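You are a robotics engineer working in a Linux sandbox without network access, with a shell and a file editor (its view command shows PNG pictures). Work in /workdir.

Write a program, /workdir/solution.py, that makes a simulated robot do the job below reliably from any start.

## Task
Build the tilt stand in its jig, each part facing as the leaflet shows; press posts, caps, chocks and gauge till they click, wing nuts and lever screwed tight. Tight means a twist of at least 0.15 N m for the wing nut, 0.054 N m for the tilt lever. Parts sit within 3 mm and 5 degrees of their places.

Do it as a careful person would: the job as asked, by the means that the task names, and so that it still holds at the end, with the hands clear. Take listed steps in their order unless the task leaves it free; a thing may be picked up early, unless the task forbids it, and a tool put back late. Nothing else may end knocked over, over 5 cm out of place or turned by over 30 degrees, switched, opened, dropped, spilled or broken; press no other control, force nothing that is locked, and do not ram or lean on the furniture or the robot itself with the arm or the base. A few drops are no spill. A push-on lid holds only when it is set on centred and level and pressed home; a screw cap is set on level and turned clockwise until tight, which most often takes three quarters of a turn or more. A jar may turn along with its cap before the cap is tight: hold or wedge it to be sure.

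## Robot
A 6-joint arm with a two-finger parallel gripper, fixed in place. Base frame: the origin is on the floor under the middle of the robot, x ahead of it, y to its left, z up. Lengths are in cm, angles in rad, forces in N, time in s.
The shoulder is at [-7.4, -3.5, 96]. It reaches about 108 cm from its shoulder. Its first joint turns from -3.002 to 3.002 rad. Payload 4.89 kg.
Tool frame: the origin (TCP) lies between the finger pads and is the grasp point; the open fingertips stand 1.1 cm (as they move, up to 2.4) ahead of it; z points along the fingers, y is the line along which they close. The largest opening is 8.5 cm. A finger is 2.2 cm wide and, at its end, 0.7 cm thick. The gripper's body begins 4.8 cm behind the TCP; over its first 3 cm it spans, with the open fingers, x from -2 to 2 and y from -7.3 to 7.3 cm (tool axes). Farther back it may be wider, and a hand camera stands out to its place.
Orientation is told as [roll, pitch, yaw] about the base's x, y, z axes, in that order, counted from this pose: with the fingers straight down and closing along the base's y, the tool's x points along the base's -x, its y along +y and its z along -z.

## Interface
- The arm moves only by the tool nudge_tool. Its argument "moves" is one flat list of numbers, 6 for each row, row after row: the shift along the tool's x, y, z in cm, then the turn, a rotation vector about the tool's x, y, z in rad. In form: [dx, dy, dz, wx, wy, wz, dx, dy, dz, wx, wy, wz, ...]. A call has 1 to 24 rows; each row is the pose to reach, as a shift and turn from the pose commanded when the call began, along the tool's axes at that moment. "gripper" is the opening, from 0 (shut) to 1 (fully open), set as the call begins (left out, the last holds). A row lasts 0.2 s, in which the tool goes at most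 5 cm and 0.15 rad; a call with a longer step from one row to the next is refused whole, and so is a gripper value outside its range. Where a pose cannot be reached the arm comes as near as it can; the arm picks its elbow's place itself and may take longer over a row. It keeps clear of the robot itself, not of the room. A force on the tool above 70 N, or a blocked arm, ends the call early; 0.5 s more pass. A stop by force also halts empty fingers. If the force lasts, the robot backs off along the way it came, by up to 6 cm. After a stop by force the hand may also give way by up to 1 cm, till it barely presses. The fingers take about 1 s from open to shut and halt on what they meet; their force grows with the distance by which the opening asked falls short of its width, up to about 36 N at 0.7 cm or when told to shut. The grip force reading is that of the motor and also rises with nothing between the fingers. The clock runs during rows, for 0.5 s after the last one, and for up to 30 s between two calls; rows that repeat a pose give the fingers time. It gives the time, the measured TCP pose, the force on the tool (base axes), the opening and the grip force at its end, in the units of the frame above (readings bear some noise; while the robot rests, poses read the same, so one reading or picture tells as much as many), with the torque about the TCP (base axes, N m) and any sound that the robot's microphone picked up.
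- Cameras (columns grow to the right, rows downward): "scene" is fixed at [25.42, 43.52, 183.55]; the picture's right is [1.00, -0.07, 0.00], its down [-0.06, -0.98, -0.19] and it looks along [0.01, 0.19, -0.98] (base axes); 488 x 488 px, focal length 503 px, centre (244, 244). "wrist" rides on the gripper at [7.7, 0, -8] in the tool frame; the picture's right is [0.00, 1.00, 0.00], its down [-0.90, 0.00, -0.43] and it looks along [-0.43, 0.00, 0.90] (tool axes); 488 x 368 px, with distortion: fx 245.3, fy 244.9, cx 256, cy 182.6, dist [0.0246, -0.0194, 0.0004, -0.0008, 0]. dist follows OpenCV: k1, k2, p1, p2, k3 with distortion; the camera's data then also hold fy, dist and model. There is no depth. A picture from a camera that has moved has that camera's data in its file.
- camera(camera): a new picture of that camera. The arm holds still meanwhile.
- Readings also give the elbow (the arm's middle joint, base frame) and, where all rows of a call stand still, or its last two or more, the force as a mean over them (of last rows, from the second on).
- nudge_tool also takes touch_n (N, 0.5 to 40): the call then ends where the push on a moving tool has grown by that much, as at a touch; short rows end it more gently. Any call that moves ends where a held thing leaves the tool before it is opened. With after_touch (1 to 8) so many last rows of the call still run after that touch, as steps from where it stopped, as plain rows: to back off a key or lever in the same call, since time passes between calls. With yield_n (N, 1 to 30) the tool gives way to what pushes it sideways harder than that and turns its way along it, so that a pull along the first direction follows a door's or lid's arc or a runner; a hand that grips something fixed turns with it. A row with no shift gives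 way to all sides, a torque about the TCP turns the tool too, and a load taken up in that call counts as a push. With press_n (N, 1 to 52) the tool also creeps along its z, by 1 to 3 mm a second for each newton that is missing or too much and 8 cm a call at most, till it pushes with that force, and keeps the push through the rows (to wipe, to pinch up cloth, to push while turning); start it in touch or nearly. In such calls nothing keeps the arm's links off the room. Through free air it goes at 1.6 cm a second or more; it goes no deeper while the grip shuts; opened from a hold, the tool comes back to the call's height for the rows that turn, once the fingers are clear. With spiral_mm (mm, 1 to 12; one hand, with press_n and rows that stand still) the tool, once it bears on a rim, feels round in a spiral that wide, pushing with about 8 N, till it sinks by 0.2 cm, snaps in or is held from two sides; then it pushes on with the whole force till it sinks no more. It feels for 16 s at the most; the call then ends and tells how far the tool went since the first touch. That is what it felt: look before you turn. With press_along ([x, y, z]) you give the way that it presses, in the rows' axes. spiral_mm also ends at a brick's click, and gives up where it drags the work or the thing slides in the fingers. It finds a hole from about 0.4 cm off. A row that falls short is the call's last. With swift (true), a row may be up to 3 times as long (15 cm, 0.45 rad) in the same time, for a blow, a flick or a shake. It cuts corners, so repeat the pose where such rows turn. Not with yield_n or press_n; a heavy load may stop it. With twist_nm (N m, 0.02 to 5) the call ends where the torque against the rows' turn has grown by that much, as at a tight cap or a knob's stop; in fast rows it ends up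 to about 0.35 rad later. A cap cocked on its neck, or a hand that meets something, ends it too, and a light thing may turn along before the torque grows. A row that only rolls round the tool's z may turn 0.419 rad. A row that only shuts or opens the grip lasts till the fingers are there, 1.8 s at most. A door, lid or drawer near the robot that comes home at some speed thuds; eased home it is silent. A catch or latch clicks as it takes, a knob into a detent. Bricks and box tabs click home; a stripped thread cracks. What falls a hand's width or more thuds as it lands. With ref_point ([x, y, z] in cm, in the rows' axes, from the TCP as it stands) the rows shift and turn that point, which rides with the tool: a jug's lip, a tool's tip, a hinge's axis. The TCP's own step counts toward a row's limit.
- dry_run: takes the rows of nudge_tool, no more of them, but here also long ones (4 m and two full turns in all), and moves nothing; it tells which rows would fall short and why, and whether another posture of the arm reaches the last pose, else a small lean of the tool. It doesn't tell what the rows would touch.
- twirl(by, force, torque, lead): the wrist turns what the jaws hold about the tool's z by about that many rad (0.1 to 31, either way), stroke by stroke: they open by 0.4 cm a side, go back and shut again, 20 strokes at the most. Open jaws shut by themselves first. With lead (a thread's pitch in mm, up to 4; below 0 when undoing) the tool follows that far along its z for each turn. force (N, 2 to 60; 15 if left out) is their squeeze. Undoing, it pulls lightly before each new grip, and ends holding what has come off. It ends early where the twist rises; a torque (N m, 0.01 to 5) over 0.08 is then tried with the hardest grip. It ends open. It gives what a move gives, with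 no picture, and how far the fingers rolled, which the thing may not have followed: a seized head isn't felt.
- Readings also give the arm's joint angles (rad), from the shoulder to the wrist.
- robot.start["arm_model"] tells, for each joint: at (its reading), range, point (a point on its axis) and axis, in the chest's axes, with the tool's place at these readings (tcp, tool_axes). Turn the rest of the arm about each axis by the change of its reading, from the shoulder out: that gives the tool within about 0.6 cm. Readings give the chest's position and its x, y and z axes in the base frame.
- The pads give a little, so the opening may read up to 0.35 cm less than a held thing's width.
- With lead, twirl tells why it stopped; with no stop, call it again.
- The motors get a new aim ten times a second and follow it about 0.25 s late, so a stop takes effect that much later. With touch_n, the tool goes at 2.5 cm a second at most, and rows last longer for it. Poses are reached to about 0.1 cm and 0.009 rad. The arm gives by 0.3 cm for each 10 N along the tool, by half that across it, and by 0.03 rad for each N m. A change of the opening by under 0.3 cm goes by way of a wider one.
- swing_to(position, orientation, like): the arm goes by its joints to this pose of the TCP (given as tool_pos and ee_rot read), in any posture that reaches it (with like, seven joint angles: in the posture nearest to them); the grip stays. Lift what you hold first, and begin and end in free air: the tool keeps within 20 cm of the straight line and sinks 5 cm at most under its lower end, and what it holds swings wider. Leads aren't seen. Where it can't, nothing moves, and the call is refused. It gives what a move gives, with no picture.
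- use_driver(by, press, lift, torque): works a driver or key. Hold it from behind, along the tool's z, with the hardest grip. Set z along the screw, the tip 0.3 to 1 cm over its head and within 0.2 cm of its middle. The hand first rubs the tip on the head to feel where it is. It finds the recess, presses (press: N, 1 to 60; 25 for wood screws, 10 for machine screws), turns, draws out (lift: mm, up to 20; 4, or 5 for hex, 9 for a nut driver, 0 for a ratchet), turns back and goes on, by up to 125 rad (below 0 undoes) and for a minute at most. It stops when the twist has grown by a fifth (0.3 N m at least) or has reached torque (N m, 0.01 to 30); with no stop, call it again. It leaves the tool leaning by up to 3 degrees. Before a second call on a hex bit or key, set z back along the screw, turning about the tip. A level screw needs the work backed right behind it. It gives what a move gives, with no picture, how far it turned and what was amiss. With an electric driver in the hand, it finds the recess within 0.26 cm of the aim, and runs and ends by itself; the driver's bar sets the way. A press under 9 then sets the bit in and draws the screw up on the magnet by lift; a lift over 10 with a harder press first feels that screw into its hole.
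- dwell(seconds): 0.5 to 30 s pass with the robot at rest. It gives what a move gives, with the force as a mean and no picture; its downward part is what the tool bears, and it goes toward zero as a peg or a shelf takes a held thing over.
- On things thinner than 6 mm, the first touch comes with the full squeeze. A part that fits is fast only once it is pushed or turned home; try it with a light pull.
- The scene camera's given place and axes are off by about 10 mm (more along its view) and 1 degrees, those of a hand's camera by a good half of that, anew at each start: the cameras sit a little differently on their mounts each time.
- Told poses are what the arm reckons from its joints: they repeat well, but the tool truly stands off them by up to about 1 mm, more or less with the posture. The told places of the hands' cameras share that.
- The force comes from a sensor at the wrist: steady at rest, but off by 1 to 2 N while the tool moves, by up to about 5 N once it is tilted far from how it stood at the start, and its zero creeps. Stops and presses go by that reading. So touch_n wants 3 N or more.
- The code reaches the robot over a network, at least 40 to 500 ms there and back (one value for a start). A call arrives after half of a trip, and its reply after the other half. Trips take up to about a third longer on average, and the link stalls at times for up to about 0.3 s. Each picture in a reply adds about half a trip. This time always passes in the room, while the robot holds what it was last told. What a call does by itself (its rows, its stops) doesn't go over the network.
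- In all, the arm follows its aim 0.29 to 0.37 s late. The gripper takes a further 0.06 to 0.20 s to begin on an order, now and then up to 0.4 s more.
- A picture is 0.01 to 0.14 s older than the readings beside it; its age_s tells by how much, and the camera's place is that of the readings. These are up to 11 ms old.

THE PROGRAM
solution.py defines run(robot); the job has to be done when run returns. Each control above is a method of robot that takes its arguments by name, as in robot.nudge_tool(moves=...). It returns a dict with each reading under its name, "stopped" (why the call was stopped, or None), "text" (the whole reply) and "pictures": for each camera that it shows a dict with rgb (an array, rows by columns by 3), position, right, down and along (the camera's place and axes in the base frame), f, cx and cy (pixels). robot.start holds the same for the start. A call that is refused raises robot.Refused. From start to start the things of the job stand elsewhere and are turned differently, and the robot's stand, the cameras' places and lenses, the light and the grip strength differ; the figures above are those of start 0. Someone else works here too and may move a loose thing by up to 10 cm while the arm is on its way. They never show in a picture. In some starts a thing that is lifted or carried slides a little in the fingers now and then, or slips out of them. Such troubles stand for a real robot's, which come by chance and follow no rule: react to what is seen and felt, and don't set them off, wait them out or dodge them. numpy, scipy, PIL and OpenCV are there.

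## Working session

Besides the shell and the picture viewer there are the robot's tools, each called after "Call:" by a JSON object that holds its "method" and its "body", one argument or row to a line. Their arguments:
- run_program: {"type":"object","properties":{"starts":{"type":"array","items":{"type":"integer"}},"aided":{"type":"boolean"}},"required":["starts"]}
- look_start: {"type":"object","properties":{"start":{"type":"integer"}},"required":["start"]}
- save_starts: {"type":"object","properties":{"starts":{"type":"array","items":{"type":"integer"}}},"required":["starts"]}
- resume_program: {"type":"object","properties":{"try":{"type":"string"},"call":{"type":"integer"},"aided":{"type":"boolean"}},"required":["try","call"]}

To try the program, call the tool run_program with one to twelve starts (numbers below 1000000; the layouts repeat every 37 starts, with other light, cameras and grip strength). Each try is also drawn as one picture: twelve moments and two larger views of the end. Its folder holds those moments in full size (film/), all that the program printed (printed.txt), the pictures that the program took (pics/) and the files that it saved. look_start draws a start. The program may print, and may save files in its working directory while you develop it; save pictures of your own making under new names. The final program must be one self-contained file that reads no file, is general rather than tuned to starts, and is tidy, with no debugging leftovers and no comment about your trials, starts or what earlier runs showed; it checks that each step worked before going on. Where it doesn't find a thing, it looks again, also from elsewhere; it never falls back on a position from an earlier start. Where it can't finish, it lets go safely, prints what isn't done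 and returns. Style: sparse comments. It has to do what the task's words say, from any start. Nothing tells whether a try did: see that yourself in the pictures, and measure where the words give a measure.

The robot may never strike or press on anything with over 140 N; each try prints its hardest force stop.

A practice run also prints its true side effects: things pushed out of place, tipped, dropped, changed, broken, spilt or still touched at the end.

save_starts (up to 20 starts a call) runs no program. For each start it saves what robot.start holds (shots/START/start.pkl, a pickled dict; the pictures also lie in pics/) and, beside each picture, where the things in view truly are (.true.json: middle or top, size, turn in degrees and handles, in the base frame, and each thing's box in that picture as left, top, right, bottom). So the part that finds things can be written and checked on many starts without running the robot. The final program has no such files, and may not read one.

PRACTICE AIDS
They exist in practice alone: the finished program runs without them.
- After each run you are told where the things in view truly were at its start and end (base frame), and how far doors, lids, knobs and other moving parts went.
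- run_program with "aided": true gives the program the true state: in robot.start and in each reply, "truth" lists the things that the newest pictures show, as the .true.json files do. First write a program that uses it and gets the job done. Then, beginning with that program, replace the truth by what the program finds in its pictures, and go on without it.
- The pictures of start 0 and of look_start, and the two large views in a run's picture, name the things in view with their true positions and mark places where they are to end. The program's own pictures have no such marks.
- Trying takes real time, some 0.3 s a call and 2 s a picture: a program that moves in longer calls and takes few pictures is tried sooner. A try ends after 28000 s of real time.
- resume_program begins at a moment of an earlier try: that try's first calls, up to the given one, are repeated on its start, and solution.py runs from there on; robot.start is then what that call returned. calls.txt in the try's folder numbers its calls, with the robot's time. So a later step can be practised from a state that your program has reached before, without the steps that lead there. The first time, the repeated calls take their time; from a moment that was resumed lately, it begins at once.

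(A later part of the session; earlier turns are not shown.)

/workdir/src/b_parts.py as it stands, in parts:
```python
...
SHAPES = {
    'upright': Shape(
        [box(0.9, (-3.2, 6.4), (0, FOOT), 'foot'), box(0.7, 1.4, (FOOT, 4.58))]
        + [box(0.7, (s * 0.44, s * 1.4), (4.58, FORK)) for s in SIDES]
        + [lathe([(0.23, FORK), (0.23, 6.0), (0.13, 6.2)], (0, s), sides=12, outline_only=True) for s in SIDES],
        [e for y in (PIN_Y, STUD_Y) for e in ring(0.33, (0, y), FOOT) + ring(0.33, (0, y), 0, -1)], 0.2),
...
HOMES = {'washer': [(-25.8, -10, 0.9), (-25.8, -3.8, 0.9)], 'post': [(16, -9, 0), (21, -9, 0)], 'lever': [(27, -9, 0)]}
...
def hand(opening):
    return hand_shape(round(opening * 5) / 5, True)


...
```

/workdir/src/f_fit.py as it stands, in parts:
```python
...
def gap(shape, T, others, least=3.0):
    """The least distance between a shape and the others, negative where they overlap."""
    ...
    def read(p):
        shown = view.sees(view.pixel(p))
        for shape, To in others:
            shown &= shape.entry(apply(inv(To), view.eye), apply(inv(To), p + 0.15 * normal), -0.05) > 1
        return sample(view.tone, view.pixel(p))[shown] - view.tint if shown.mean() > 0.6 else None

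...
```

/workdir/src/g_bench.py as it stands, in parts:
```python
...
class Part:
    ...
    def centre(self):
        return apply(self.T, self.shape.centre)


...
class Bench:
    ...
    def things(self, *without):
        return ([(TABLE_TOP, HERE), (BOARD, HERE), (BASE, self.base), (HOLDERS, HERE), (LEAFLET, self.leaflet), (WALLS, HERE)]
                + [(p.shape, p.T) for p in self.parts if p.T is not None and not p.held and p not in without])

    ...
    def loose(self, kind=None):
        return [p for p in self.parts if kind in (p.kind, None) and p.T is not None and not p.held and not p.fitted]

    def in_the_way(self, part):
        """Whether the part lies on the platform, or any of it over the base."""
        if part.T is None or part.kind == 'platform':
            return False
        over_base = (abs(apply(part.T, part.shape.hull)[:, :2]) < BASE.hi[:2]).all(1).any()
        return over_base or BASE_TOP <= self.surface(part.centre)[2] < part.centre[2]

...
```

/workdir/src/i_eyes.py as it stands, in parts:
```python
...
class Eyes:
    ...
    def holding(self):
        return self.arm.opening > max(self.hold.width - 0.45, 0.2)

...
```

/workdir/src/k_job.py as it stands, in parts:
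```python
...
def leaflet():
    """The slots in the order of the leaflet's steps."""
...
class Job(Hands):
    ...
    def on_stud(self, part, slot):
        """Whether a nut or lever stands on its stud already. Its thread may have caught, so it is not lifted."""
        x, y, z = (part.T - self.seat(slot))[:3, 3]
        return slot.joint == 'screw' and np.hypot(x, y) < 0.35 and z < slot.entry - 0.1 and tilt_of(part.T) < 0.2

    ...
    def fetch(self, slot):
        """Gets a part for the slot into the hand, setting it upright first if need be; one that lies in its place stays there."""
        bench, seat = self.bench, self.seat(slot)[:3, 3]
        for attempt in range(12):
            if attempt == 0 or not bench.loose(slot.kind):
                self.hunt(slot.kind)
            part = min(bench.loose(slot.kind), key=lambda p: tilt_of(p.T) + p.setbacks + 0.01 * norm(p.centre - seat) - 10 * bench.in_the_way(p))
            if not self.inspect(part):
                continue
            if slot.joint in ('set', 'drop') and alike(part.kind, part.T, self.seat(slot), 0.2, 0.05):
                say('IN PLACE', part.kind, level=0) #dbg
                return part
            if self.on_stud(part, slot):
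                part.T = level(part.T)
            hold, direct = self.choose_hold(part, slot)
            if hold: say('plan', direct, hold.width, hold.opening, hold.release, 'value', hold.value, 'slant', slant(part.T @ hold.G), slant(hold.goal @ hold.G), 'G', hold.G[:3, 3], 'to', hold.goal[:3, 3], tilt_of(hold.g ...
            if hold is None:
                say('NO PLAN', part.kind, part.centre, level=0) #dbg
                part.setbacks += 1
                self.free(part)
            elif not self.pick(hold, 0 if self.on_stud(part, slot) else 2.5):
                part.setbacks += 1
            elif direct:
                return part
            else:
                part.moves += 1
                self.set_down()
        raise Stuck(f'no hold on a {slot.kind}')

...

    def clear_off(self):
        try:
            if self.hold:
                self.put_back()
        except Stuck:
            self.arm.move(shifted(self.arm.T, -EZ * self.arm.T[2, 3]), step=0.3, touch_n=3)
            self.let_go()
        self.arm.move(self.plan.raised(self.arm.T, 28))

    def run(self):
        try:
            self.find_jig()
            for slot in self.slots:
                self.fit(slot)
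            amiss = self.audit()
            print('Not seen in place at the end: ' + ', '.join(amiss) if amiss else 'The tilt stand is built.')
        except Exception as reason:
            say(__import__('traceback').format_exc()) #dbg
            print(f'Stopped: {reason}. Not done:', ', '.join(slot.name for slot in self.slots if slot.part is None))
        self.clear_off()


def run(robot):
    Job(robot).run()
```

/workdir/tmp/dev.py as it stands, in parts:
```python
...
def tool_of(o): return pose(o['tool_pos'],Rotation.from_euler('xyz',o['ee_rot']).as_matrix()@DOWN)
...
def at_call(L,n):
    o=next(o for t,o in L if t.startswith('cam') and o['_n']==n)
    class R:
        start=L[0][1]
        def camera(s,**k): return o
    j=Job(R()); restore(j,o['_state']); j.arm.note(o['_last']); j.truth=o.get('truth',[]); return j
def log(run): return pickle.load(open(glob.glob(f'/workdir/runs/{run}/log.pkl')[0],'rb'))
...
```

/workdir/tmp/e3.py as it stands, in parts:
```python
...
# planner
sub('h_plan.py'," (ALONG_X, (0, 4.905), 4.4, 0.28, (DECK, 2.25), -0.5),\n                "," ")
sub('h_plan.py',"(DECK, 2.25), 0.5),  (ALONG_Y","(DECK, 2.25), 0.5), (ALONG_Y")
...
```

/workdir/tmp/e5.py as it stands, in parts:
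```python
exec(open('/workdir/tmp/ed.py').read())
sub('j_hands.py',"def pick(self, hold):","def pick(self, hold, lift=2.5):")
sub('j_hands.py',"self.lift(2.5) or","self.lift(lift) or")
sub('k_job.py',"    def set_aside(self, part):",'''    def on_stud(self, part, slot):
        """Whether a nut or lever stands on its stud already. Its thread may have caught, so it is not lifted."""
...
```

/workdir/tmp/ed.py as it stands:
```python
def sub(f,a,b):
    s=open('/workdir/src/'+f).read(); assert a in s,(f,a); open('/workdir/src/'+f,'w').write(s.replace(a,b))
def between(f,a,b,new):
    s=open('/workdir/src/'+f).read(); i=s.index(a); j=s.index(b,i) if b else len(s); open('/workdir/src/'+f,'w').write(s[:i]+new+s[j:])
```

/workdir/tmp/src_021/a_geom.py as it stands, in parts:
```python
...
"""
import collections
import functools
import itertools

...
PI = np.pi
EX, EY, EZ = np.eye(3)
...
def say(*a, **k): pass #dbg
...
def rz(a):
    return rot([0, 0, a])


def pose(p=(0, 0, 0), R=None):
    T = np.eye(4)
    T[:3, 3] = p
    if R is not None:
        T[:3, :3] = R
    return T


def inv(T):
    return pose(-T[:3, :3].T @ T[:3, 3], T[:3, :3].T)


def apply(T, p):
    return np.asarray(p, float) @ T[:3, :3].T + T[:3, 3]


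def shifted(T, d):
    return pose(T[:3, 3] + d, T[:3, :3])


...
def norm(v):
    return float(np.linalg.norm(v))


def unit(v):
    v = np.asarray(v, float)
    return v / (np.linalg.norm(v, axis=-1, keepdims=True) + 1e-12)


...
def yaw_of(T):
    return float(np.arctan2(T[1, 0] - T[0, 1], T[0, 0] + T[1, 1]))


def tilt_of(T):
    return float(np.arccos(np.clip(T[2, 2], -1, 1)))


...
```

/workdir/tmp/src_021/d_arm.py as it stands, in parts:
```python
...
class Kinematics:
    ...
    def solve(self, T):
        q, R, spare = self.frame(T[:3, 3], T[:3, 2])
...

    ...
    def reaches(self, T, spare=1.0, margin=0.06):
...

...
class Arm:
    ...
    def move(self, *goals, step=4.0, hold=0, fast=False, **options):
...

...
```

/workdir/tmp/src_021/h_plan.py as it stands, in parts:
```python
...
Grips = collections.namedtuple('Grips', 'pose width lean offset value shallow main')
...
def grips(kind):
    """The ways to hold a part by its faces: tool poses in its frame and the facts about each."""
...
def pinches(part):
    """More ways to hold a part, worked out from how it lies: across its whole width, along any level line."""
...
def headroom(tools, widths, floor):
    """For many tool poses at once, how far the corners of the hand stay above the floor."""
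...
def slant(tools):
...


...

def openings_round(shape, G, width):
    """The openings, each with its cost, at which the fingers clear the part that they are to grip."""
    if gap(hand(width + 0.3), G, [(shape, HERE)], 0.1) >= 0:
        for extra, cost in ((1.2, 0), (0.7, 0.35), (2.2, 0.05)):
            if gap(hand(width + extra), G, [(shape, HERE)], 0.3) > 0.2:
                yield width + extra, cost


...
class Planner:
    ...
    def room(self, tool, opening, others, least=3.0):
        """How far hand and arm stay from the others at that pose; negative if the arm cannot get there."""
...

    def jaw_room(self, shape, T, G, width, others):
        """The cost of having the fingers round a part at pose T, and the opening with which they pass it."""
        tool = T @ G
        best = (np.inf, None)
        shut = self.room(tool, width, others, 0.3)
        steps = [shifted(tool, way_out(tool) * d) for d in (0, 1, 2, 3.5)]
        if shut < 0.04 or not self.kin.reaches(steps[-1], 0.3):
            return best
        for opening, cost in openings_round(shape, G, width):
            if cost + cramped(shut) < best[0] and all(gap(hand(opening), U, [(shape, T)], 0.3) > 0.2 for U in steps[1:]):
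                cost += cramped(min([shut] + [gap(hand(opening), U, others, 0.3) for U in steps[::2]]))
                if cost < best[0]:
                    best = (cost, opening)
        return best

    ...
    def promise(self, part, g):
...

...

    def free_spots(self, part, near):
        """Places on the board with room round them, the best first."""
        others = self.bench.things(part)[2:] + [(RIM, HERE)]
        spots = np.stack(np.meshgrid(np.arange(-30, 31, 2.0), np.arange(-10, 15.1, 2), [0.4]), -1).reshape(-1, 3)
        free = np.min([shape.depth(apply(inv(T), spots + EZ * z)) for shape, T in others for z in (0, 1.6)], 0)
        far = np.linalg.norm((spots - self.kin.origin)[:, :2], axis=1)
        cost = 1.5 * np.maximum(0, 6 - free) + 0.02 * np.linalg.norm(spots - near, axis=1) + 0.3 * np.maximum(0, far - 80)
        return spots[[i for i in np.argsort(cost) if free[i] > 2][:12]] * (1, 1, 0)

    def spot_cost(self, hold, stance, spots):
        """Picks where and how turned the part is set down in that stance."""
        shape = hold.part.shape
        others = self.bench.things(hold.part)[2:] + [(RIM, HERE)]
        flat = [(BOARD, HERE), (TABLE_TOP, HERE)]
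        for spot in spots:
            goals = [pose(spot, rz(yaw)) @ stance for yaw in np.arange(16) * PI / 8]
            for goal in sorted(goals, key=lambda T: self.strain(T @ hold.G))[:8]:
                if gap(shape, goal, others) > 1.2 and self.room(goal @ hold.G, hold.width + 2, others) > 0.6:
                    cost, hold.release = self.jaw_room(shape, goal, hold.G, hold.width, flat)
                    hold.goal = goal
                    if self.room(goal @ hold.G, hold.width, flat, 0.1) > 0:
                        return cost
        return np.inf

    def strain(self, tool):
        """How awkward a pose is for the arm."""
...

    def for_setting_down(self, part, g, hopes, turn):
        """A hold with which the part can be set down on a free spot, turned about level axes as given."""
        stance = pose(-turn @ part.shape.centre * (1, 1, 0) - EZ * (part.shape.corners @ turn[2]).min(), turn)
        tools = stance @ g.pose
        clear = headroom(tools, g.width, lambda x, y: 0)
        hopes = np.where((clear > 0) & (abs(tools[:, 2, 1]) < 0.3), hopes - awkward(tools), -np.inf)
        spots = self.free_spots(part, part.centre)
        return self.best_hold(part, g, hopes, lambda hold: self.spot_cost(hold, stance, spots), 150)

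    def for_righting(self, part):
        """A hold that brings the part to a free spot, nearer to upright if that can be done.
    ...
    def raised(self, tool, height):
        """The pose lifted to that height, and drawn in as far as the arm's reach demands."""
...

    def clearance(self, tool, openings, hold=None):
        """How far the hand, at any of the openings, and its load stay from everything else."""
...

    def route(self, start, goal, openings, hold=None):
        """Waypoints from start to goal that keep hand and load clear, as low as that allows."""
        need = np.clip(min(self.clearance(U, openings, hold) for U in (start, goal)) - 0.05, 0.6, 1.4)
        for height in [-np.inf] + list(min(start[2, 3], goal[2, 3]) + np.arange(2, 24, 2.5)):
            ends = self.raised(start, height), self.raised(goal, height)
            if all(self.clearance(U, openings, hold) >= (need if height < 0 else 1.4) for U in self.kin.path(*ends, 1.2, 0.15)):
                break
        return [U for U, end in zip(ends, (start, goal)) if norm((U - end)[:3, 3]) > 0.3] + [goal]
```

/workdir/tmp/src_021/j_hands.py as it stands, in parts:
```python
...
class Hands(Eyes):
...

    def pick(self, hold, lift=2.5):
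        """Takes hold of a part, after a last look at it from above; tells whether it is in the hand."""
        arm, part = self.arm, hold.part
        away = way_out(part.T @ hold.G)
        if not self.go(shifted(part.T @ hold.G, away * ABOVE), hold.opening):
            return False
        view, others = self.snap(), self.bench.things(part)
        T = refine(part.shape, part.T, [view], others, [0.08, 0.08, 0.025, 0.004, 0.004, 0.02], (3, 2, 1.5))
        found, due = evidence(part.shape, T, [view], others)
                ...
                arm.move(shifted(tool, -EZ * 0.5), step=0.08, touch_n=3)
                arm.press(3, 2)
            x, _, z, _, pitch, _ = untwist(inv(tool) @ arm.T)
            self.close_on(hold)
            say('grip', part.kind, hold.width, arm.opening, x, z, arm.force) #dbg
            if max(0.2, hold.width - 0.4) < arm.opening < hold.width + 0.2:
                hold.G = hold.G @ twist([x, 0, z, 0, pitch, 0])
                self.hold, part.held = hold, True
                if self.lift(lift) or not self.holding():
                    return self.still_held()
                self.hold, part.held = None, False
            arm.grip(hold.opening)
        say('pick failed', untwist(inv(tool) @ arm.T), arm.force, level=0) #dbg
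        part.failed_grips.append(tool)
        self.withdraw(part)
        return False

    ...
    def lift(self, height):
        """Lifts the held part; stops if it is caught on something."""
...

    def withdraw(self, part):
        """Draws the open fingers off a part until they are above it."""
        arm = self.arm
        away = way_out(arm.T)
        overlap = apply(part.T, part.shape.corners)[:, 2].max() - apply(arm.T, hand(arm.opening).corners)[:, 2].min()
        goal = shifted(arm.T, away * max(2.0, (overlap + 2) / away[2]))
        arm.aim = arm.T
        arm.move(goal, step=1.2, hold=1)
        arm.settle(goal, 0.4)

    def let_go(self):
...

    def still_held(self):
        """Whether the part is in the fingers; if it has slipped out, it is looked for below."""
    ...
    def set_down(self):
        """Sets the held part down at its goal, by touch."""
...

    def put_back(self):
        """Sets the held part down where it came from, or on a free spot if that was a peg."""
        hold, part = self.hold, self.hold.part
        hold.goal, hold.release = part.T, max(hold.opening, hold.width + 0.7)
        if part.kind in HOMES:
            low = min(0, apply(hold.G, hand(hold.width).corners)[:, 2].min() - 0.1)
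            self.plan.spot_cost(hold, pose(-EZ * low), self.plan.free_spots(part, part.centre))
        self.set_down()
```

```bash
cd /workdir && cat > tmp/t_up.py <<'E'
exec(open('/workdir/tmp/dev.py').read())
L=log('023_start114')
j=at_call(L,456); h=j.hold; p=h.part
o=[o for t,o in L if o.get('_n')==452][0]
tool=inv(j.arm.frame)@tool_of(o)
print(tool.round(2), (tool@inv(h.G)).round(2))
names={id(v):k for k,v in list(SHAPES.items())+[(k,v) for k,v in globals().items() if isinstance(v,Shape)]}
for z in np.arange(0,10,0.7):
    U=shifted(tool,EZ*z)
    a=min((gap(hand(1.41),U,[t],1.5),names[id(t[0])]) for t in j.bench.things())
    b=min((gap(p.shape,U@inv(h.G),[t],1.5),names[id(t[0])]) for t in j.bench.things())
    print(round(z,1),a,b)
for q in j.bench.parts:
    if q.T is not None: print(q.kind,q.centre.round(2),round(yaw_of(q.T),2),round(tilt_of(q.T),2),q.fitted)
E
python3 tmp/t_up.py
```

```text
[[ 0.96  0.27  0.01 -9.87]
 [ 0.27 -0.96  0.02 -6.95]
 [ 0.01 -0.02 -1.    3.9 ]
 [ 0.    0.    0.    1.  ]] [[-0.27 -0.96 -0.   -8.59]
 [ 0.96 -0.27 -0.02 -6.54]
 [ 0.02 -0.01  1.    0.89]
 [ 0.    0.    0.    1.  ]]
0.0 (np.float64(0.40607303728539734), 'cap') (np.float64(0.06671147392260812), 'BASE')
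0.7 (np.float64(0.6089520688033672), 'cap') (np.float64(0.7635389440072828), 'BASE')
1.4 (np.float64(0.743007801004125), 'platform') (np.float64(1.463538944007283), 'BASE')
2.1 (np.float64(0.8563664024659101), 'platform') (1.5, 'BASE')
2.8 (np.float64(0.9840566726783337), 'platform') (np.float64(1.2447317943563458), 'platform')
3.5 (np.float64(1.487348897121593), 'platform') (np.float64(0.5636782782624694), 'platform')
4.2 (1.5, 'BASE') (np.float64(0.01722300792103404), 'platform')
4.9 (1.5, 'BASE') (np.float64(-0.01822905310255951), 'platform')
5.6 (1.5, 'BASE') (np.float64(-0.020641672926552168), 'platform')
6.3 (1.5, 'BASE') (np.float64(0.45226322258365725), 'platform')
7.0 (1.5, 'BASE') (np.float64(1.1333167386775327), 'platform')
7.7 (1.5, 'BASE') (1.5, 'BASE')
8.4 (1.5, 'BASE') (1.5, 'BASE')
9.1 (1.5, 'BASE') (1.5, 'BASE')
9.8 (1.5, 'BASE') (1.5, 'BASE')
platform [ 0.87 -1.54  6.7 ] 0.0 0.0 True
upright [8.82 1.63 3.95] -0.0 0.01 True
upright [-8.84  1.59  3.98] -0.0 0.0 True
gauge [-33.97  13.92   1.47] 1.25 0.0 False
chock [ 4.61 14.32  0.88] -3.07 0.0 False
chock [-38.32 -10.73  -0.93] -1.0 0.0 False
washer [8.8  5.16 1.9 ] -1.05 0.0 True
washer [-8.83  5.16  1.87] -1.57 0.0 True
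post [-4.54 -5.2   3.49] -0.53 0.0 True
post [ 4.52 -5.2   3.47] -0.53 0.01 True
lever [18.03 -3.32  3.39] -0.23 0.0 False
cap [-8.81 -0.01  7.17] 3.14 0.0 True
cap [-8.58 -6.61  1.56] 1.84 0.02 False
nut [-8.76  5.25  2.94] -0.13 0.0 True
nut [8.84 5.15 2.99] -0.08 0.0 True
```

```bash
cd /workdir && cat > tmp/t_g.py <<'E'
exec(open('/workdir/tmp/dev.py').read())
L=log('023_start114')
j=at_call(L,786); p=j.bench.loose('gauge')[0]
print(p.T.round(2), j.arm.kin.origin, j.bench.leaflet.round(2))
for q in j.bench.parts:
    if q.T is not None and not q.fitted: print(q.kind,q.centre.round(2),round(yaw_of(q.T),2),round(tilt_of(q.T),2),q.fitted)
g=grips('gauge'); g=Grips(*map(np.concatenate, zip(g, pinches(p))))
hopes=j.plan.promise(p,g); ok=hopes>-np.inf
print(ok.sum())
stance=pose()
tools=stance@g.pose; clear=headroom(tools,g.width,lambda x,y:0)
ok2=ok&(clear>0)&(abs(tools[:,2,1])<0.3); print(ok2.sum())
others=j.bench.things(p)
for i in np.nonzero(ok2)[0][::8]:
    U=p.T@g.pose[i]
    print(i,round(hopes[i],2),g.width[i],'slant',round(slant(U),2),round(slant(tools[i]),2),U[:3,2].round(2),j.arm.kin.reaches(U,0.7),j.arm.kin.solve(U)[0].round(2),round(j.arm.kin.solve(U)[1],1),round(j.plan.room(U,g.width[i],others,0.3),2))
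print(j.plan.free_spots(p,p.centre))
E
python3 tmp/t_g.py | head -80
```

```text
[[  0.93   0.     0.38 -30.53]
 [ -0.38  -0.     0.93  12.62]
 [  0.    -1.    -0.     1.05]
 [  0.     0.     0.     1.  ]] [-45.817 -63.178  20.176] [[  1.     0.04  -0.07 -13.  ]
 [ -0.08   0.54  -0.84  20.8 ]
 [  0.     0.84   0.54  -1.8 ]
 [  0.     0.     0.     1.  ]]
gauge [-29.97  13.98   1.05] -0.39 1.57 False
lever [17.94 -3.37  3.39] -0.74 0.0 False
18590
898
12097 -3.36 3.78 slant 0.39 1.18 [-0.14 -0.35 -0.92] False [ 0.45  1.22  0.45  1.28  1.57 -3.13] 2.1 -1.0
12113 -0.27 3.78 slant 0.39 1.18 [-0.14 -0.35 -0.92] False [ 0.45  1.21  0.51  1.32  1.57 -3.13] 2.6 -1.0
12135 -0.56 3.78 slant 0.39 1.18 [-0.14 -0.35 -0.92] False [ 0.45  1.23  0.45  1.29  1.57 -3.13] 2.1 -1.0
12157 -1.8 3.78 slant 0.39 1.18 [-0.14 -0.35 -0.92] False [ 0.45  1.2   0.51  1.32  1.57 -3.13] 2.6 -1.0
12183 -2.22 3.78 slant 0.39 1.18 [-0.14 -0.35 -0.92] False [ 0.45  1.27  0.38  1.25  1.57 -3.13] 1.5 -1.0
12199 -0.52 3.78 slant 0.39 1.18 [-0.14 -0.35 -0.92] False [ 0.45  1.25  0.44  1.3   1.57 -3.13] 2.0 -1.0
12245 -1.43 3.78 slant 0.39 1.18 [-0.14 -0.35 -0.92] False [ 0.45  1.29  0.34  1.24  1.57 -3.13] 1.2 -1.0
12297 -1.96 3.78 slant 0.52 1.05 [-0.19 -0.46 -0.87] False [ 0.45  1.45  0.    0.93  1.56 -3.13] -1.6 -1.0
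12313 -0.15 3.78 slant 0.52 1.05 [-0.19 -0.46 -0.87] False [ 0.45  1.47  0.    0.94  1.56 -3.13] -0.8 -1.0
12333 -0.62 3.78 slant 0.52 1.05 [-0.19 -0.46 -0.87] False [ 0.45  1.46  0.    0.94  1.56 -3.13] -1.6 -1.0
12355 -1.59 3.78 slant 0.52 1.05 [-0.19 -0.46 -0.87] False [ 0.45  1.45  0.    0.93  1.56 -3.13] -1.1 -1.0
12379 -2.47 3.78 slant 0.52 1.05 [-0.19 -0.46 -0.87] False [ 0.45  1.46  0.    0.93  1.56 -3.13] -2.3 -1.0
12395 -0.58 3.78 slant 0.52 1.05 [-0.19 -0.46 -0.87] False [ 0.45  1.47  0.    0.95  1.56 -3.13] -1.6 -1.0
12437 -2.46 3.78 slant 0.52 1.05 [-0.19 -0.46 -0.87] False [ 0.45  1.46  0.    0.94  1.56 -3.13] -2.6 -1.0
12491 -2.56 3.78 slant 0.65 0.92 [-0.23 -0.56 -0.79] False [ 0.45  1.47  0.    0.81  1.56 -3.13] -5.3 -1.0
12507 -0.35 3.78 slant 0.65 0.92 [-0.23 -0.56 -0.79] False [ 0.45  1.48  0.    0.82  1.56 -3.13] -4.5 -1.0
12527 -0.82 3.78 slant 0.65 0.92 [-0.23 -0.56 -0.79] False [ 0.45  1.47  0.    0.82  1.56 -3.13] -5.3 -1.0
12549 -2.56 3.78 slant 0.65 0.92 [-0.23 -0.56 -0.79] False [ 0.45  1.47  0.    0.81  1.56 -3.13] -4.9 -1.0
12565 -0.36 3.78 slant 0.65 0.92 [-0.23 -0.56 -0.79] False [ 0.45  1.48  0.    0.82  1.56 -3.13] -4.0 -1.0
12579 -1.45 3.78 slant 0.65 0.92 [-0.23 -0.56 -0.79] False [ 0.45  1.48  0.    0.82  1.56 -3.13] -5.7 -1.0
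12601 -3.98 3.78 slant 0.65 0.92 [-0.23 -0.56 -0.79] False [ 0.45  1.46  0.    0.81  1.56 -3.13] -4.6 -1.0
12617 -0.83 3.78 slant 0.65 0.92 [-0.23 -0.56 -0.79] False [ 0.45  1.47  0.    0.82  1.56 -3.13] -3.9 -1.0
12635 -2.19 3.78 slant 0.65 0.92 [-0.23 -0.56 -0.79] False [ 0.45  1.48  0.    0.82  1.56 -3.13] -6.1 -1.0
12643 -1.37 3.78 slant 0.65 0.92 [-0.23 -0.56 -0.79] False [ 0.45  1.48  0.    0.83  1.56 -3.13] -5.7 -1.0
12691 -1.34 3.78 slant 0.79 0.79 [-0.27 -0.65 -0.71] False [ 0.45  1.49  0.    0.7   1.56 -3.13] -8.6 -1.0
12699 -0.65 3.78 slant 0.79 0.79 [-0.27 -0.65 -0.71] False [ 0.45  1.49  0.    0.71  1.56 -3.13] -8.2 -1.0
12713 -3.31 3.78 slant 0.79 0.79 [-0.27 -0.65 -0.71] False [ 0.45  1.49  0.    0.7   1.56 -3.13] -9.2 -1.0
12721 -1.09 3.78 slant 0.79 0.79 [-0.27 -0.65 -0.71] False [ 0.45  1.49  0.    0.71  1.56 -3.13] -8.8 -1.0
12729 -0.66 3.78 slant 0.79 0.79 [-0.27 -0.65 -0.71] False [ 0.45  1.5   0.    0.71  1.56 -3.13] -8.4 -1.0
12745 -2.55 3.78 slant 0.79 0.79 [-0.27 -0.65 -0.71] False [ 0.45  1.48  0.    0.7   1.56 -3.13] -8.5 -1.0
12753 -1.16 3.78 slant 0.79 0.79 [-0.27 -0.65 -0.71] False [ 0.45  1.49  0.    0.7   1.56 -3.13] -8.1 -1.0
12761 -0.43 3.78 slant 0.79 0.79 [-0.27 -0.65 -0.71] False [ 0.45  1.49  0.    0.71  1.56 -3.13] -7.4 -1.0
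12773 -2.16 3.78 slant 0.79 0.79 [-0.27 -0.65 -0.71] False [ 0.45  1.49  0.    0.71  1.56 -3.13] -9.2 -1.0
12781 -1.01 3.78 slant 0.79 0.79 [-0.27 -0.65 -0.71] False [ 0.45  1.5   0.    0.71  1.56 -3.13] -8.8 -1.0
12799 -3.5 3.78 slant 0.79 0.79 [-0.27 -0.65 -0.71] False [ 0.45  1.48  0.    0.7   1.56 -3.13] -8.2 -1.0
12807 -1.65 3.78 slant 0.79 0.79 [-0.27 -0.65 -0.71] False [ 0.45  1.48  0.    0.7   1.56 -3.13] -7.8 -1.0
12815 -0.92 3.78 slant 0.79 0.79 [-0.27 -0.65 -0.71] False [ 0.45  1.49  0.    0.7   1.56 -3.13] -7.3 -1.0
12831 -2.46 3.78 slant 0.79 0.79 [-0.27 -0.65 -0.71] False [ 0.45  1.5   0.    0.71  1.56 -3.13] -9.5 -1.0
12857 -3.1 3.78 slant 0.79 0.79 [-0.27 -0.65 -0.71] False [ 0.45  1.48  0.    0.7   1.56 -3.13] -7.4 -1.0
12885 -1.88 3.78 slant 0.92 0.65 [-0.3  -0.73 -0.61] False [ 0.45  1.51  0.    0.59  1.56 -3.13] -12.0 -1.0
12893 -0.83 3.78 slant 0.92 0.65 [-0.3  -0.73 -0.61] False [ 0.45  1.51  0.    0.6   1.56 -3.13] -11.5 -1.0
12901 -0.41 3.78 slant 0.92 0.65 [-0.3  -0.73 -0.61] False [ 0.45  1.52  0.    0.6   1.56 -3.13] -10.8 -1.0
12915 -1.54 3.78 slant 0.92 0.65 [-0.3  -0.73 -0.61] False [ 0.45  1.51  0.    0.6   1.56 -3.13] -12.1 -1.0
12923 -0.81 3.78 slant 0.92 0.65 [-0.3  -0.73 -0.61] False [ 0.45  1.52  0.    0.6   1.56 -3.13] -11.6 -1.0
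12939 -2.82 3.78 slant 0.92 0.65 [-0.3  -0.73 -0.61] False [ 0.45  1.51  0.    0.59  1.56 -3.13] -11.8 -1.0
12947 -1.34 3.78 slant 0.92 0.65 [-0.3  -0.73 -0.61] False [ 0.45  1.51  0.    0.59  1.56 -3.13] -11.4 -1.0
12955 -0.72 3.78 slant 0.92 0.65 [-0.3  -0.73 -0.61] False [ 0.45  1.51  0.    0.6   1.56 -3.13] -10.9 -1.0
12967 -3.05 3.78 slant 0.92 0.65 [-0.3  -0.73 -0.61] False [ 0.45  1.52  0.    0.6   1.56 -3.13] -12.5 -1.0
12975 -1.27 3.78 slant 0.92 0.65 [-0.3  -0.73 -0.61] False [ 0.45  1.52  0.    0.6   1.56 -3.13] -12.1 -1.0
12997 -3.01 3.78 slant 0.92 0.65 [-0.3  -0.73 -0.61] False [ 0.45  1.5   0.    0.59  1.56 -3.13] -11.5 -1.0
13005 -1.73 3.78 slant 0.92 0.65 [-0.3  -0.73 -0.61] False [ 0.45  1.51  0.    0.59  1.56 -3.13] -11.1 -1.0
13013 -0.89 3.78 slant 0.92 0.65 [-0.3  -0.73 -0.61] False [ 0.45  1.51  0.    0.59  1.56 -3.13] -10.4 -1.0
13055 -2.68 3.78 slant 0.92 0.65 [-0.3  -0.73 -0.61] False [ 0.45  1.5   0.    0.59  1.56 -3.13] -10.7 -1.0
13063 -1.74 3.78 slant 0.92 0.65 [-0.3  -0.73 -0.61] False [ 0.45  1.51  0.    0.59  1.56 -3.13] -10.2 -1.0
13090 -0.97 3.78 slant 1.05 0.52 [-0.33 -0.8  -0.5 ] False [0.45 1.54 0.   0.49 1.56 0.01] -14.4 -1.0
13112 -1.31 3.78 slant 1.05 0.52 [-0.33 -0.8  -0.5 ] False [0.45 1.54 0.   0.49 1.56 0.01] -14.9 -1.0
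13138 -1.87 3.78 slant 1.05 0.52 [-0.33 -0.8  -0.5 ] False [0.45 1.53 0.   0.49 1.56 0.01] -14.6 -1.0
13154 -0.68 3.78 slant 1.05 0.52 [-0.33 -0.8  -0.5 ] False [0.45 1.54 0.   0.49 1.56 0.01] -13.3 -1.0
13194 -2.54 3.78 slant 1.05 0.52 [-0.33 -0.8  -0.5 ] False [0.45 1.53 0.   0.48 1.56 0.01] -14.5 -1.0
13210 -0.92 3.78 slant 1.05 0.52 [-0.33 -0.8  -0.5 ] False [0.45 1.54 0.   0.49 1.56 0.01] -13.1 -1.0
13254 -2.38 3.78 slant 1.05 0.52 [-0.33 -0.8  -0.5 ] False [0.45 1.53 0.   0.48 1.56 0.01] -13.6 -1.0
13278 -1.75 3.78 slant 1.18 0.39 [-0.35 -0.86 -0.38] False [0.45 1.56 0.   0.39 1.56 0.  ] -17.5 -1.0
13300 -3.84 3.78 slant 1.18 0.39 [-0.35 -0.86 -0.38] False [0.45 1.57 0.   0.39 1.56 0.  ] -18.0 -1.0
13332 -2.44 3.78 slant 1.18 0.39 [-0.35 -0.86 -0.38] False [0.45 1.56 0.   0.38 1.56 0.  ] -17.5 -1.0
13348 -1.11 3.78 slant 1.18 0.39 [-0.35 -0.86 -0.38] False [0.45 1.57 0.   0.39 1.56 0.  ] -16.2 -1.0
13394 -2.15 3.78 slant 1.18 0.39 [-0.35 -0.86 -0.38] False [0.45 1.56 0.   0.38 1.56 0.  ] -17.0 -1.0
13440 -5.14 3.78 slant 1.18 0.39 [-0.35 -0.86 -0.38] False [0.45 1.55 0.   0.37 1.56 0.  ] -17.4 -1.0
13456 -2.44 3.78 slant 1.18 0.39 [-0.35 -0.86 -0.38] False [0.45 1.55 0.   0.38 1.56 0.  ] -16.4 -1.0
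20283 -2.62 3.8 slant 0.39 1.18 [-0.14 -0.35 -0.92] False [ 0.45  1.26  0.4   1.27  1.57 -3.13] 1.6 -1.0
```

```bash
cd /workdir && cp -r src tmp/src_023 && cat > tmp/e1.py <<'E'
exec(open('/workdir/tmp/ed.py').read())
sub('h_plan.py','''        far = np.linalg.norm((spots - self.kin.origin)[:, :2], axis=1)
        cost = 1.5 * np.maximum(0, 6 - free) + 0.02 * np.linalg.norm(spots - near, axis=1) + 0.3 * np.maximum(0, far - 80)
''','''        far, away = (np.linalg.norm((spots - p)[:, :2], axis=1) for p in (self.kin.origin, part.centre))
        cost = 1.5 * np.maximum(0, 6 - free) + 0.3 * np.maximum(0, far - 80) + 0.02 * away + 2 * (part.moves > 1) * (away < 8)
''')
sub('h_plan.py','''    def free_spots(self, part, near):
        """Places on the board with room round them, the best first."""''','''    def free_spots(self, part):
        """Places on the board with room round them, the best first; not the same again and again."""''')
sub('h_plan.py','''        for spot in spots:
            goals = [pose(spot, rz(yaw)) @ stance for yaw in np.arange(16) * PI / 8]
            for goal in sorted(goals, key=lambda T: self.strain(T @ hold.G))[:8]:
''','''        for spot in spots:
            # a part that is laid down is to have its top towards the robot, from where the hand can right it
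            outward = unit((spot - self.kin.origin) * (1, 1, 0)) * (tilt_of(stance) > 1)
            goals = [pose(spot, rz(yaw)) @ stance for yaw in np.arange(16) * PI / 8]
            for goal in sorted(goals, key=lambda T: self.strain(T @ hold.G) + 2 * max(-0.3, T[:3, 2] @ outward))[:8]:
''')
sub('h_plan.py','''        stance = pose(-turn @ part.shape.centre * (1, 1, 0) - EZ * (part.shape.corners @ turn[2]).min(), turn)
        tools = stance @ g.pose
''','''        stance = standing(part.shape, turn)
        tools = stance @ g.pose
''')
sub('h_plan.py','spots = self.free_spots(part, part.centre)','spots = self.free_spots(part)')
sub('h_plan.py','''def openings_round(''','''def standing(shape, turn):
    """The pose in which a shape, turned as given, rests on the origin."""
    return pose(-turn @ shape.centre * (1, 1, 0) - EZ * (shape.corners @ turn[2]).min(), turn)


def openings_round(''')
sub('h_plan.py','''        if shut < 0.04 or not self.kin.reaches(steps[-1], 0.3):
            return best
''','''        if shut < 0.04 or not self.kin.reaches(steps[-1], 0.3):
            return best
        if any(gap(hand(width + 1.2), shifted(steps[-1], EZ * d), others, 0.1) < 0.04 for d in (2, 4, 6)):
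            return best
''')
sub('h_plan.py','''    def route(self''','''    def side_step(self, tool, hold):
        """The level step after which the held part can rise past whatever hangs over it."""
        def room(step):
            way = [step * 0.3, step * 0.6] + [step + EZ * z for z in np.arange(0, 7, 0.7)]
            return min(0.4, *(self.clearance(shifted(tool, d), [hold.width], hold) for d in way))

        steps = [0 * EX] + [r * rz(k * PI / 4)[:, 0] for r in (1.5, 3) for k in range(8)]
        return steps[0] if room(steps[0]) > 0.3 else max(steps, key=room)

    def route(self''')
sub('j_hands.py','''                if self.lift(lift) or not self.holding():
                    return self.still_held()
''','''                if not lift or self.lift_clear() or not self.holding():
                    return self.still_held()
''')
sub('j_hands.py','def pick(self, hold, lift=2.5):','def pick(self, hold, lift=True):')
sub('k_job.py','self.pick(hold, 0 if self.on_stud(part, slot) else 2.5)','self.pick(hold, not self.on_stud(part, slot))')
sub('j_hands.py','''    def withdraw(self''','''    def lift_clear(self):
        """Lifts the held part off its place, and out from under the platform if it lay there."""
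        if not self.lift(2.5):
            return False
        step = self.plan.side_step(self.arm.T, self.hold)
        if step.any(): say('SIDE STEP', step, level=0) #dbg
        return not step.any() or self.arm.move(shifted(self.arm.T, step), step=0.5, touch_n=8) and self.lift(6)

    def withdraw(self''')
between('j_hands.py','    def put_back(self):',None,'''    def put_back(self):
        """Sets the held part down where it came from, or on a free spot if that was a peg or the stand."""
        hold, part = self.hold, self.hold.part
        stance, came_from = standing(part.shape, hold.goal[:3, :3]), (part.T, max(hold.opening, hold.width + 0.7))
        low = min(0, apply(stance @ hold.G, hand(hold.width).corners)[:, 2].min() - 0.1)
        elsewhere = part.kind in HOMES or self.bench.in_the_way(part)
        if not elsewhere or self.plan.spot_cost(hold, shifted(stance, -EZ * low), self.plan.free_spots(part)) == np.inf:
            hold.goal, hold.release = came_from
        self.set_down()
''')
E
python3 tmp/e1.py && cat >> tmp/t_up.py <<'E'
t=time.time(); print(j.plan.side_step(shifted(tool,EZ*2.5),h),time.time()-t)
t=time.time(); print(j.plan.side_step(shifted(tool,EZ*2.5-EX*10),h),time.time()-t)
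E
python3 tmp/t_up.py | tail -2
cat > tmp/t_g2.py <<'E'
exec(open('/workdir/tmp/dev.py').read())
def desc(p,hold): return hold and ' '.join(map(fmt,('w',hold.width,hold.opening,'val',hold.value,'slants',slant(p.T@hold.G),slant(hold.goal@hold.G),'to tilt',tilt_of(hold.goal),hold.goal[:3,3],hold.goal[:3,2])))
L=log('023_start114')
j=at_call(L,786); p=j.bench.loose('gauge')[0]
for k in range(3):
    t=time.time(); h=j.plan.for_righting(p); print(desc(p,h),time.time()-t); p.T=h.goal; p.moves+=1
    if tilt_of(p.T)<0.1: break
j=at_call(L,786); p=j.bench.loose('gauge')[0]; T0=p.T.copy(); c=p.centre
for y in range(8):
    p.T=pose(c,rz(y*PI/4))@pose(-c)@T0
    h=j.plan.for_righting(p); print(round(p.T[:3,2]@unit((c-j.arm.kin.origin)*(1,1,0)),2),desc(p,h))
E
python3 tmp/t_g2.py
```

```text
[-1.061  1.061  0.   ] 0.5828084945678711
[0. 0. 0.] 0.021139860153198242
w 3.78 4.98 val -7.532 slants 0 0 to tilt 1.571 [-31.044 15.035 0.991] [0.71 -0.704 -0] 2.640714168548584
w 3.78 4.98 val -0.685 slants 0.655 0.916 to tilt 0 [-30 14 0] [0 0 1] 1.3472423553466797
0.98 w 3.78 4.98 val -7.532 slants 0 0 to tilt 1.571 [-31.044 15.035 0.991] [0.71 -0.704 -0]
0.83 w 3.78 4.98 val -1.667 slants 0.393 1.178 to tilt 0 [-30 14 0] [0 0 1]
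0.18 w 3.78 4.98 val -0.685 slants 0.655 0.916 to tilt 0 [-30 14 0] [0 0 1]
-0.56 w 3.78 4.98 val -0.685 slants 0.655 0.916 to tilt 0 [-30 14 0] [0 0 1]
-0.98 w 3.78 4.98 val -0.685 slants 0.655 0.916 to tilt 0 [-30 14 0] [0 0 1]
-0.83 w 3.78 4.98 val -0.685 slants 0.655 0.916 to tilt 0 [-30 14 0] [0 0 1]
-0.18 w 3.78 4.98 val -0.685 slants 0.655 0.916 to tilt 0 [-30 14 0] [0 0 1]
0.56 w 3.78 4.98 val -0.685 slants 0.655 0.916 to tilt 0 [-30 14 0] [0 0 1]
```

```bash
cd /workdir && grep -H "grip washer" runs/02[23]_*/notes.txt | awk '{z=$8; if (z>0.045) print}' | cut -c1-130; grep -H "LOST washer" runs/02[23]_*/notes.txt | cut -c1-120
```

```text
runs/022_start100/notes.txt:176 t276 grip washer 1.8 1.8 0.008 0.175 [-0.74 -0.26 4.7]
runs/022_start101/notes.txt:160 t299 grip washer 1.8 0 0.006 0.11 [-1.096 0.262 6.62]
runs/022_start101/notes.txt:187 t346 grip washer 1.8 0 0.038 0.057 [-1.763 -2.735 9.04]
runs/022_start101/notes.txt:205 t378 grip washer 1.8 1.76 0.002 0.082 [-1.012 -1.802 7.63]
runs/022_start103/notes.txt:173 t323 grip washer 1.8 1.81 -0.008 0.208 [1.676 0.375 4.47]
runs/022_start103/notes.txt:222 t408 grip washer 1.8 1.73 -0.01 0.166 [1.365 0.12 5.54]
runs/022_start105/notes.txt:160 t285 grip washer 1.8 1.76 -0.025 0.217 [-0.249 -0.84 6.29]
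runs/022_start105/notes.txt:187 t332 grip washer 1.8 1.68 0.035 0.178 [-0.19 0.13 4.99]
runs/022_start105/notes.txt:217 t380 grip washer 1.8 1.64 -0.015 0.166 [0.05 -0.66 4.64]
runs/022_start107/notes.txt:223 t372 grip washer 1.8 1.64 0.025 0.065 [0.113 0.509 0.12]
runs/022_start107/notes.txt:253 t420 grip washer 1.8 1.76 -0.022 0.164 [-0.043 -0.863 5.13]
runs/022_start110/notes.txt:186 t295 grip washer 1.8 1.78 0.083 0.124 [-0.473 -0.927 4.77]
runs/022_start111/notes.txt:132 t234 grip washer 1.8 1.64 0.063 0.05 [-0.42 -0.55 0.31]
runs/022_start111/notes.txt:177 t302 grip washer 1.8 1.76 -0.01 0.147 [-1.94 -0.489 5.15]
runs/023_start112/notes.txt:177 t355 grip washer 1.8 1.64 0.035 0.122 [0.353 0.877 3.43]
runs/023_start115/notes.txt:152 t237 grip washer 1.8 1.82 0.025 0.053 [-0.453 -0.127 0.46]
runs/023_start116/notes.txt:98 t161 grip washer 1.8 1.67 -0.042 0.047 [-0.163 0.474 0.35]
runs/023_start116/notes.txt:179 t275 grip washer 1.8 1.63 0.01 0.054 [0.071 -1.174 5.13]
runs/023_start117/notes.txt:232 t338 grip washer 1.8 1.63 0.043 0.062 [-0.191 -0.29 0.06]
runs/023_start119/notes.txt:99 t180 grip washer 1.8 1.63 0.046 0.075 [0.212 0.354 0.08]
runs/023_start121/notes.txt:161 t238 grip washer 1.8 1.79 0.055 0.078 [0.269 -1.796 3.42]
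runs/023_start123/notes.txt:159 t253 grip washer 1.8 1.76 0.013 0.17 [1.191 -2.088 5.64]
runs/022_start100/notes.txt:120 t195 LOST washer 0 [-8.695 5.066 16.314]
runs/022_start101/notes.txt:134 t256 LOST washer 0 [5.576 3.694 16.254]
runs/022_start103/notes.txt:129 t244 LOST washer 0 [-8.924 5.268 10.094]
runs/022_start105/notes.txt:96 t176 LOST washer 0 [-8.768 5.046 10.224]
runs/022_start105/notes.txt:122 t220 LOST washer 0 [-8.988 5.166 10.024]
runs/022_start106/notes.txt:161 t254 LOST washer 0 [-6.914 -1.635 16.475]
runs/022_start107/notes.txt:200 t336 LOST washer 0 [-8.811 5.236 16.594]
runs/022_start108/notes.txt:192 t308 LOST washer 0 [-6.975 -1.832 16.554]
runs/022_start110/notes.txt:112 t191 LOST washer 0 [-8.874 5.127 13.193]
runs/022_start110/notes.txt:195 t311 LOST washer 0 [-8.811 5.276 5.373]
runs/022_start111/notes.txt:108 t196 LOST washer 0 [-15.283 1.577 16.353]
runs/023_start112/notes.txt:155 t313 LOST washer 0 [8.813 5.31 9.894]
runs/023_start113/notes.txt:107 t208 LOST washer 0 [-8.817 5.188 10.044]
runs/023_start116/notes.txt:152 t236 LOST washer 0 [5.229 3.86 16.753]
runs/023_start116/notes.txt:182 t282 LOST washer 0 [8.842 5.238 6.703]
runs/023_start121/notes.txt:132 t202 LOST washer 0 [8.836 5.202 16.633]
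runs/023_start123/notes.txt:104 t168 LOST washer 0 [-13.676 2.629 16.533]
```

```bash
cd /workdir && cat > tmp/e2.py <<'E'
exec(open('/workdir/tmp/ed.py').read())
between('k_job.py','    def clear_off(self):','    def run(self):','''    def clear_off(self):
        """Sets down what is still held and takes the hand out of the way."""
        arm = self.arm
        if self.hold:
            with contextlib.suppress(Exception):
                self.put_back()
        if self.hold:
            arm.move(shifted(arm.T, -EZ * arm.T[2, 3]), step=0.3, touch_n=3)
            self.let_go()
        arm.move(self.plan.raised(arm.T, 28))

''')
sub('a_geom.py','import collections\n','import collections\nimport contextlib\n')
E
python3 tmp/e2.py && ./build.sh
```

```text
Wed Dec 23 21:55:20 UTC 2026
```

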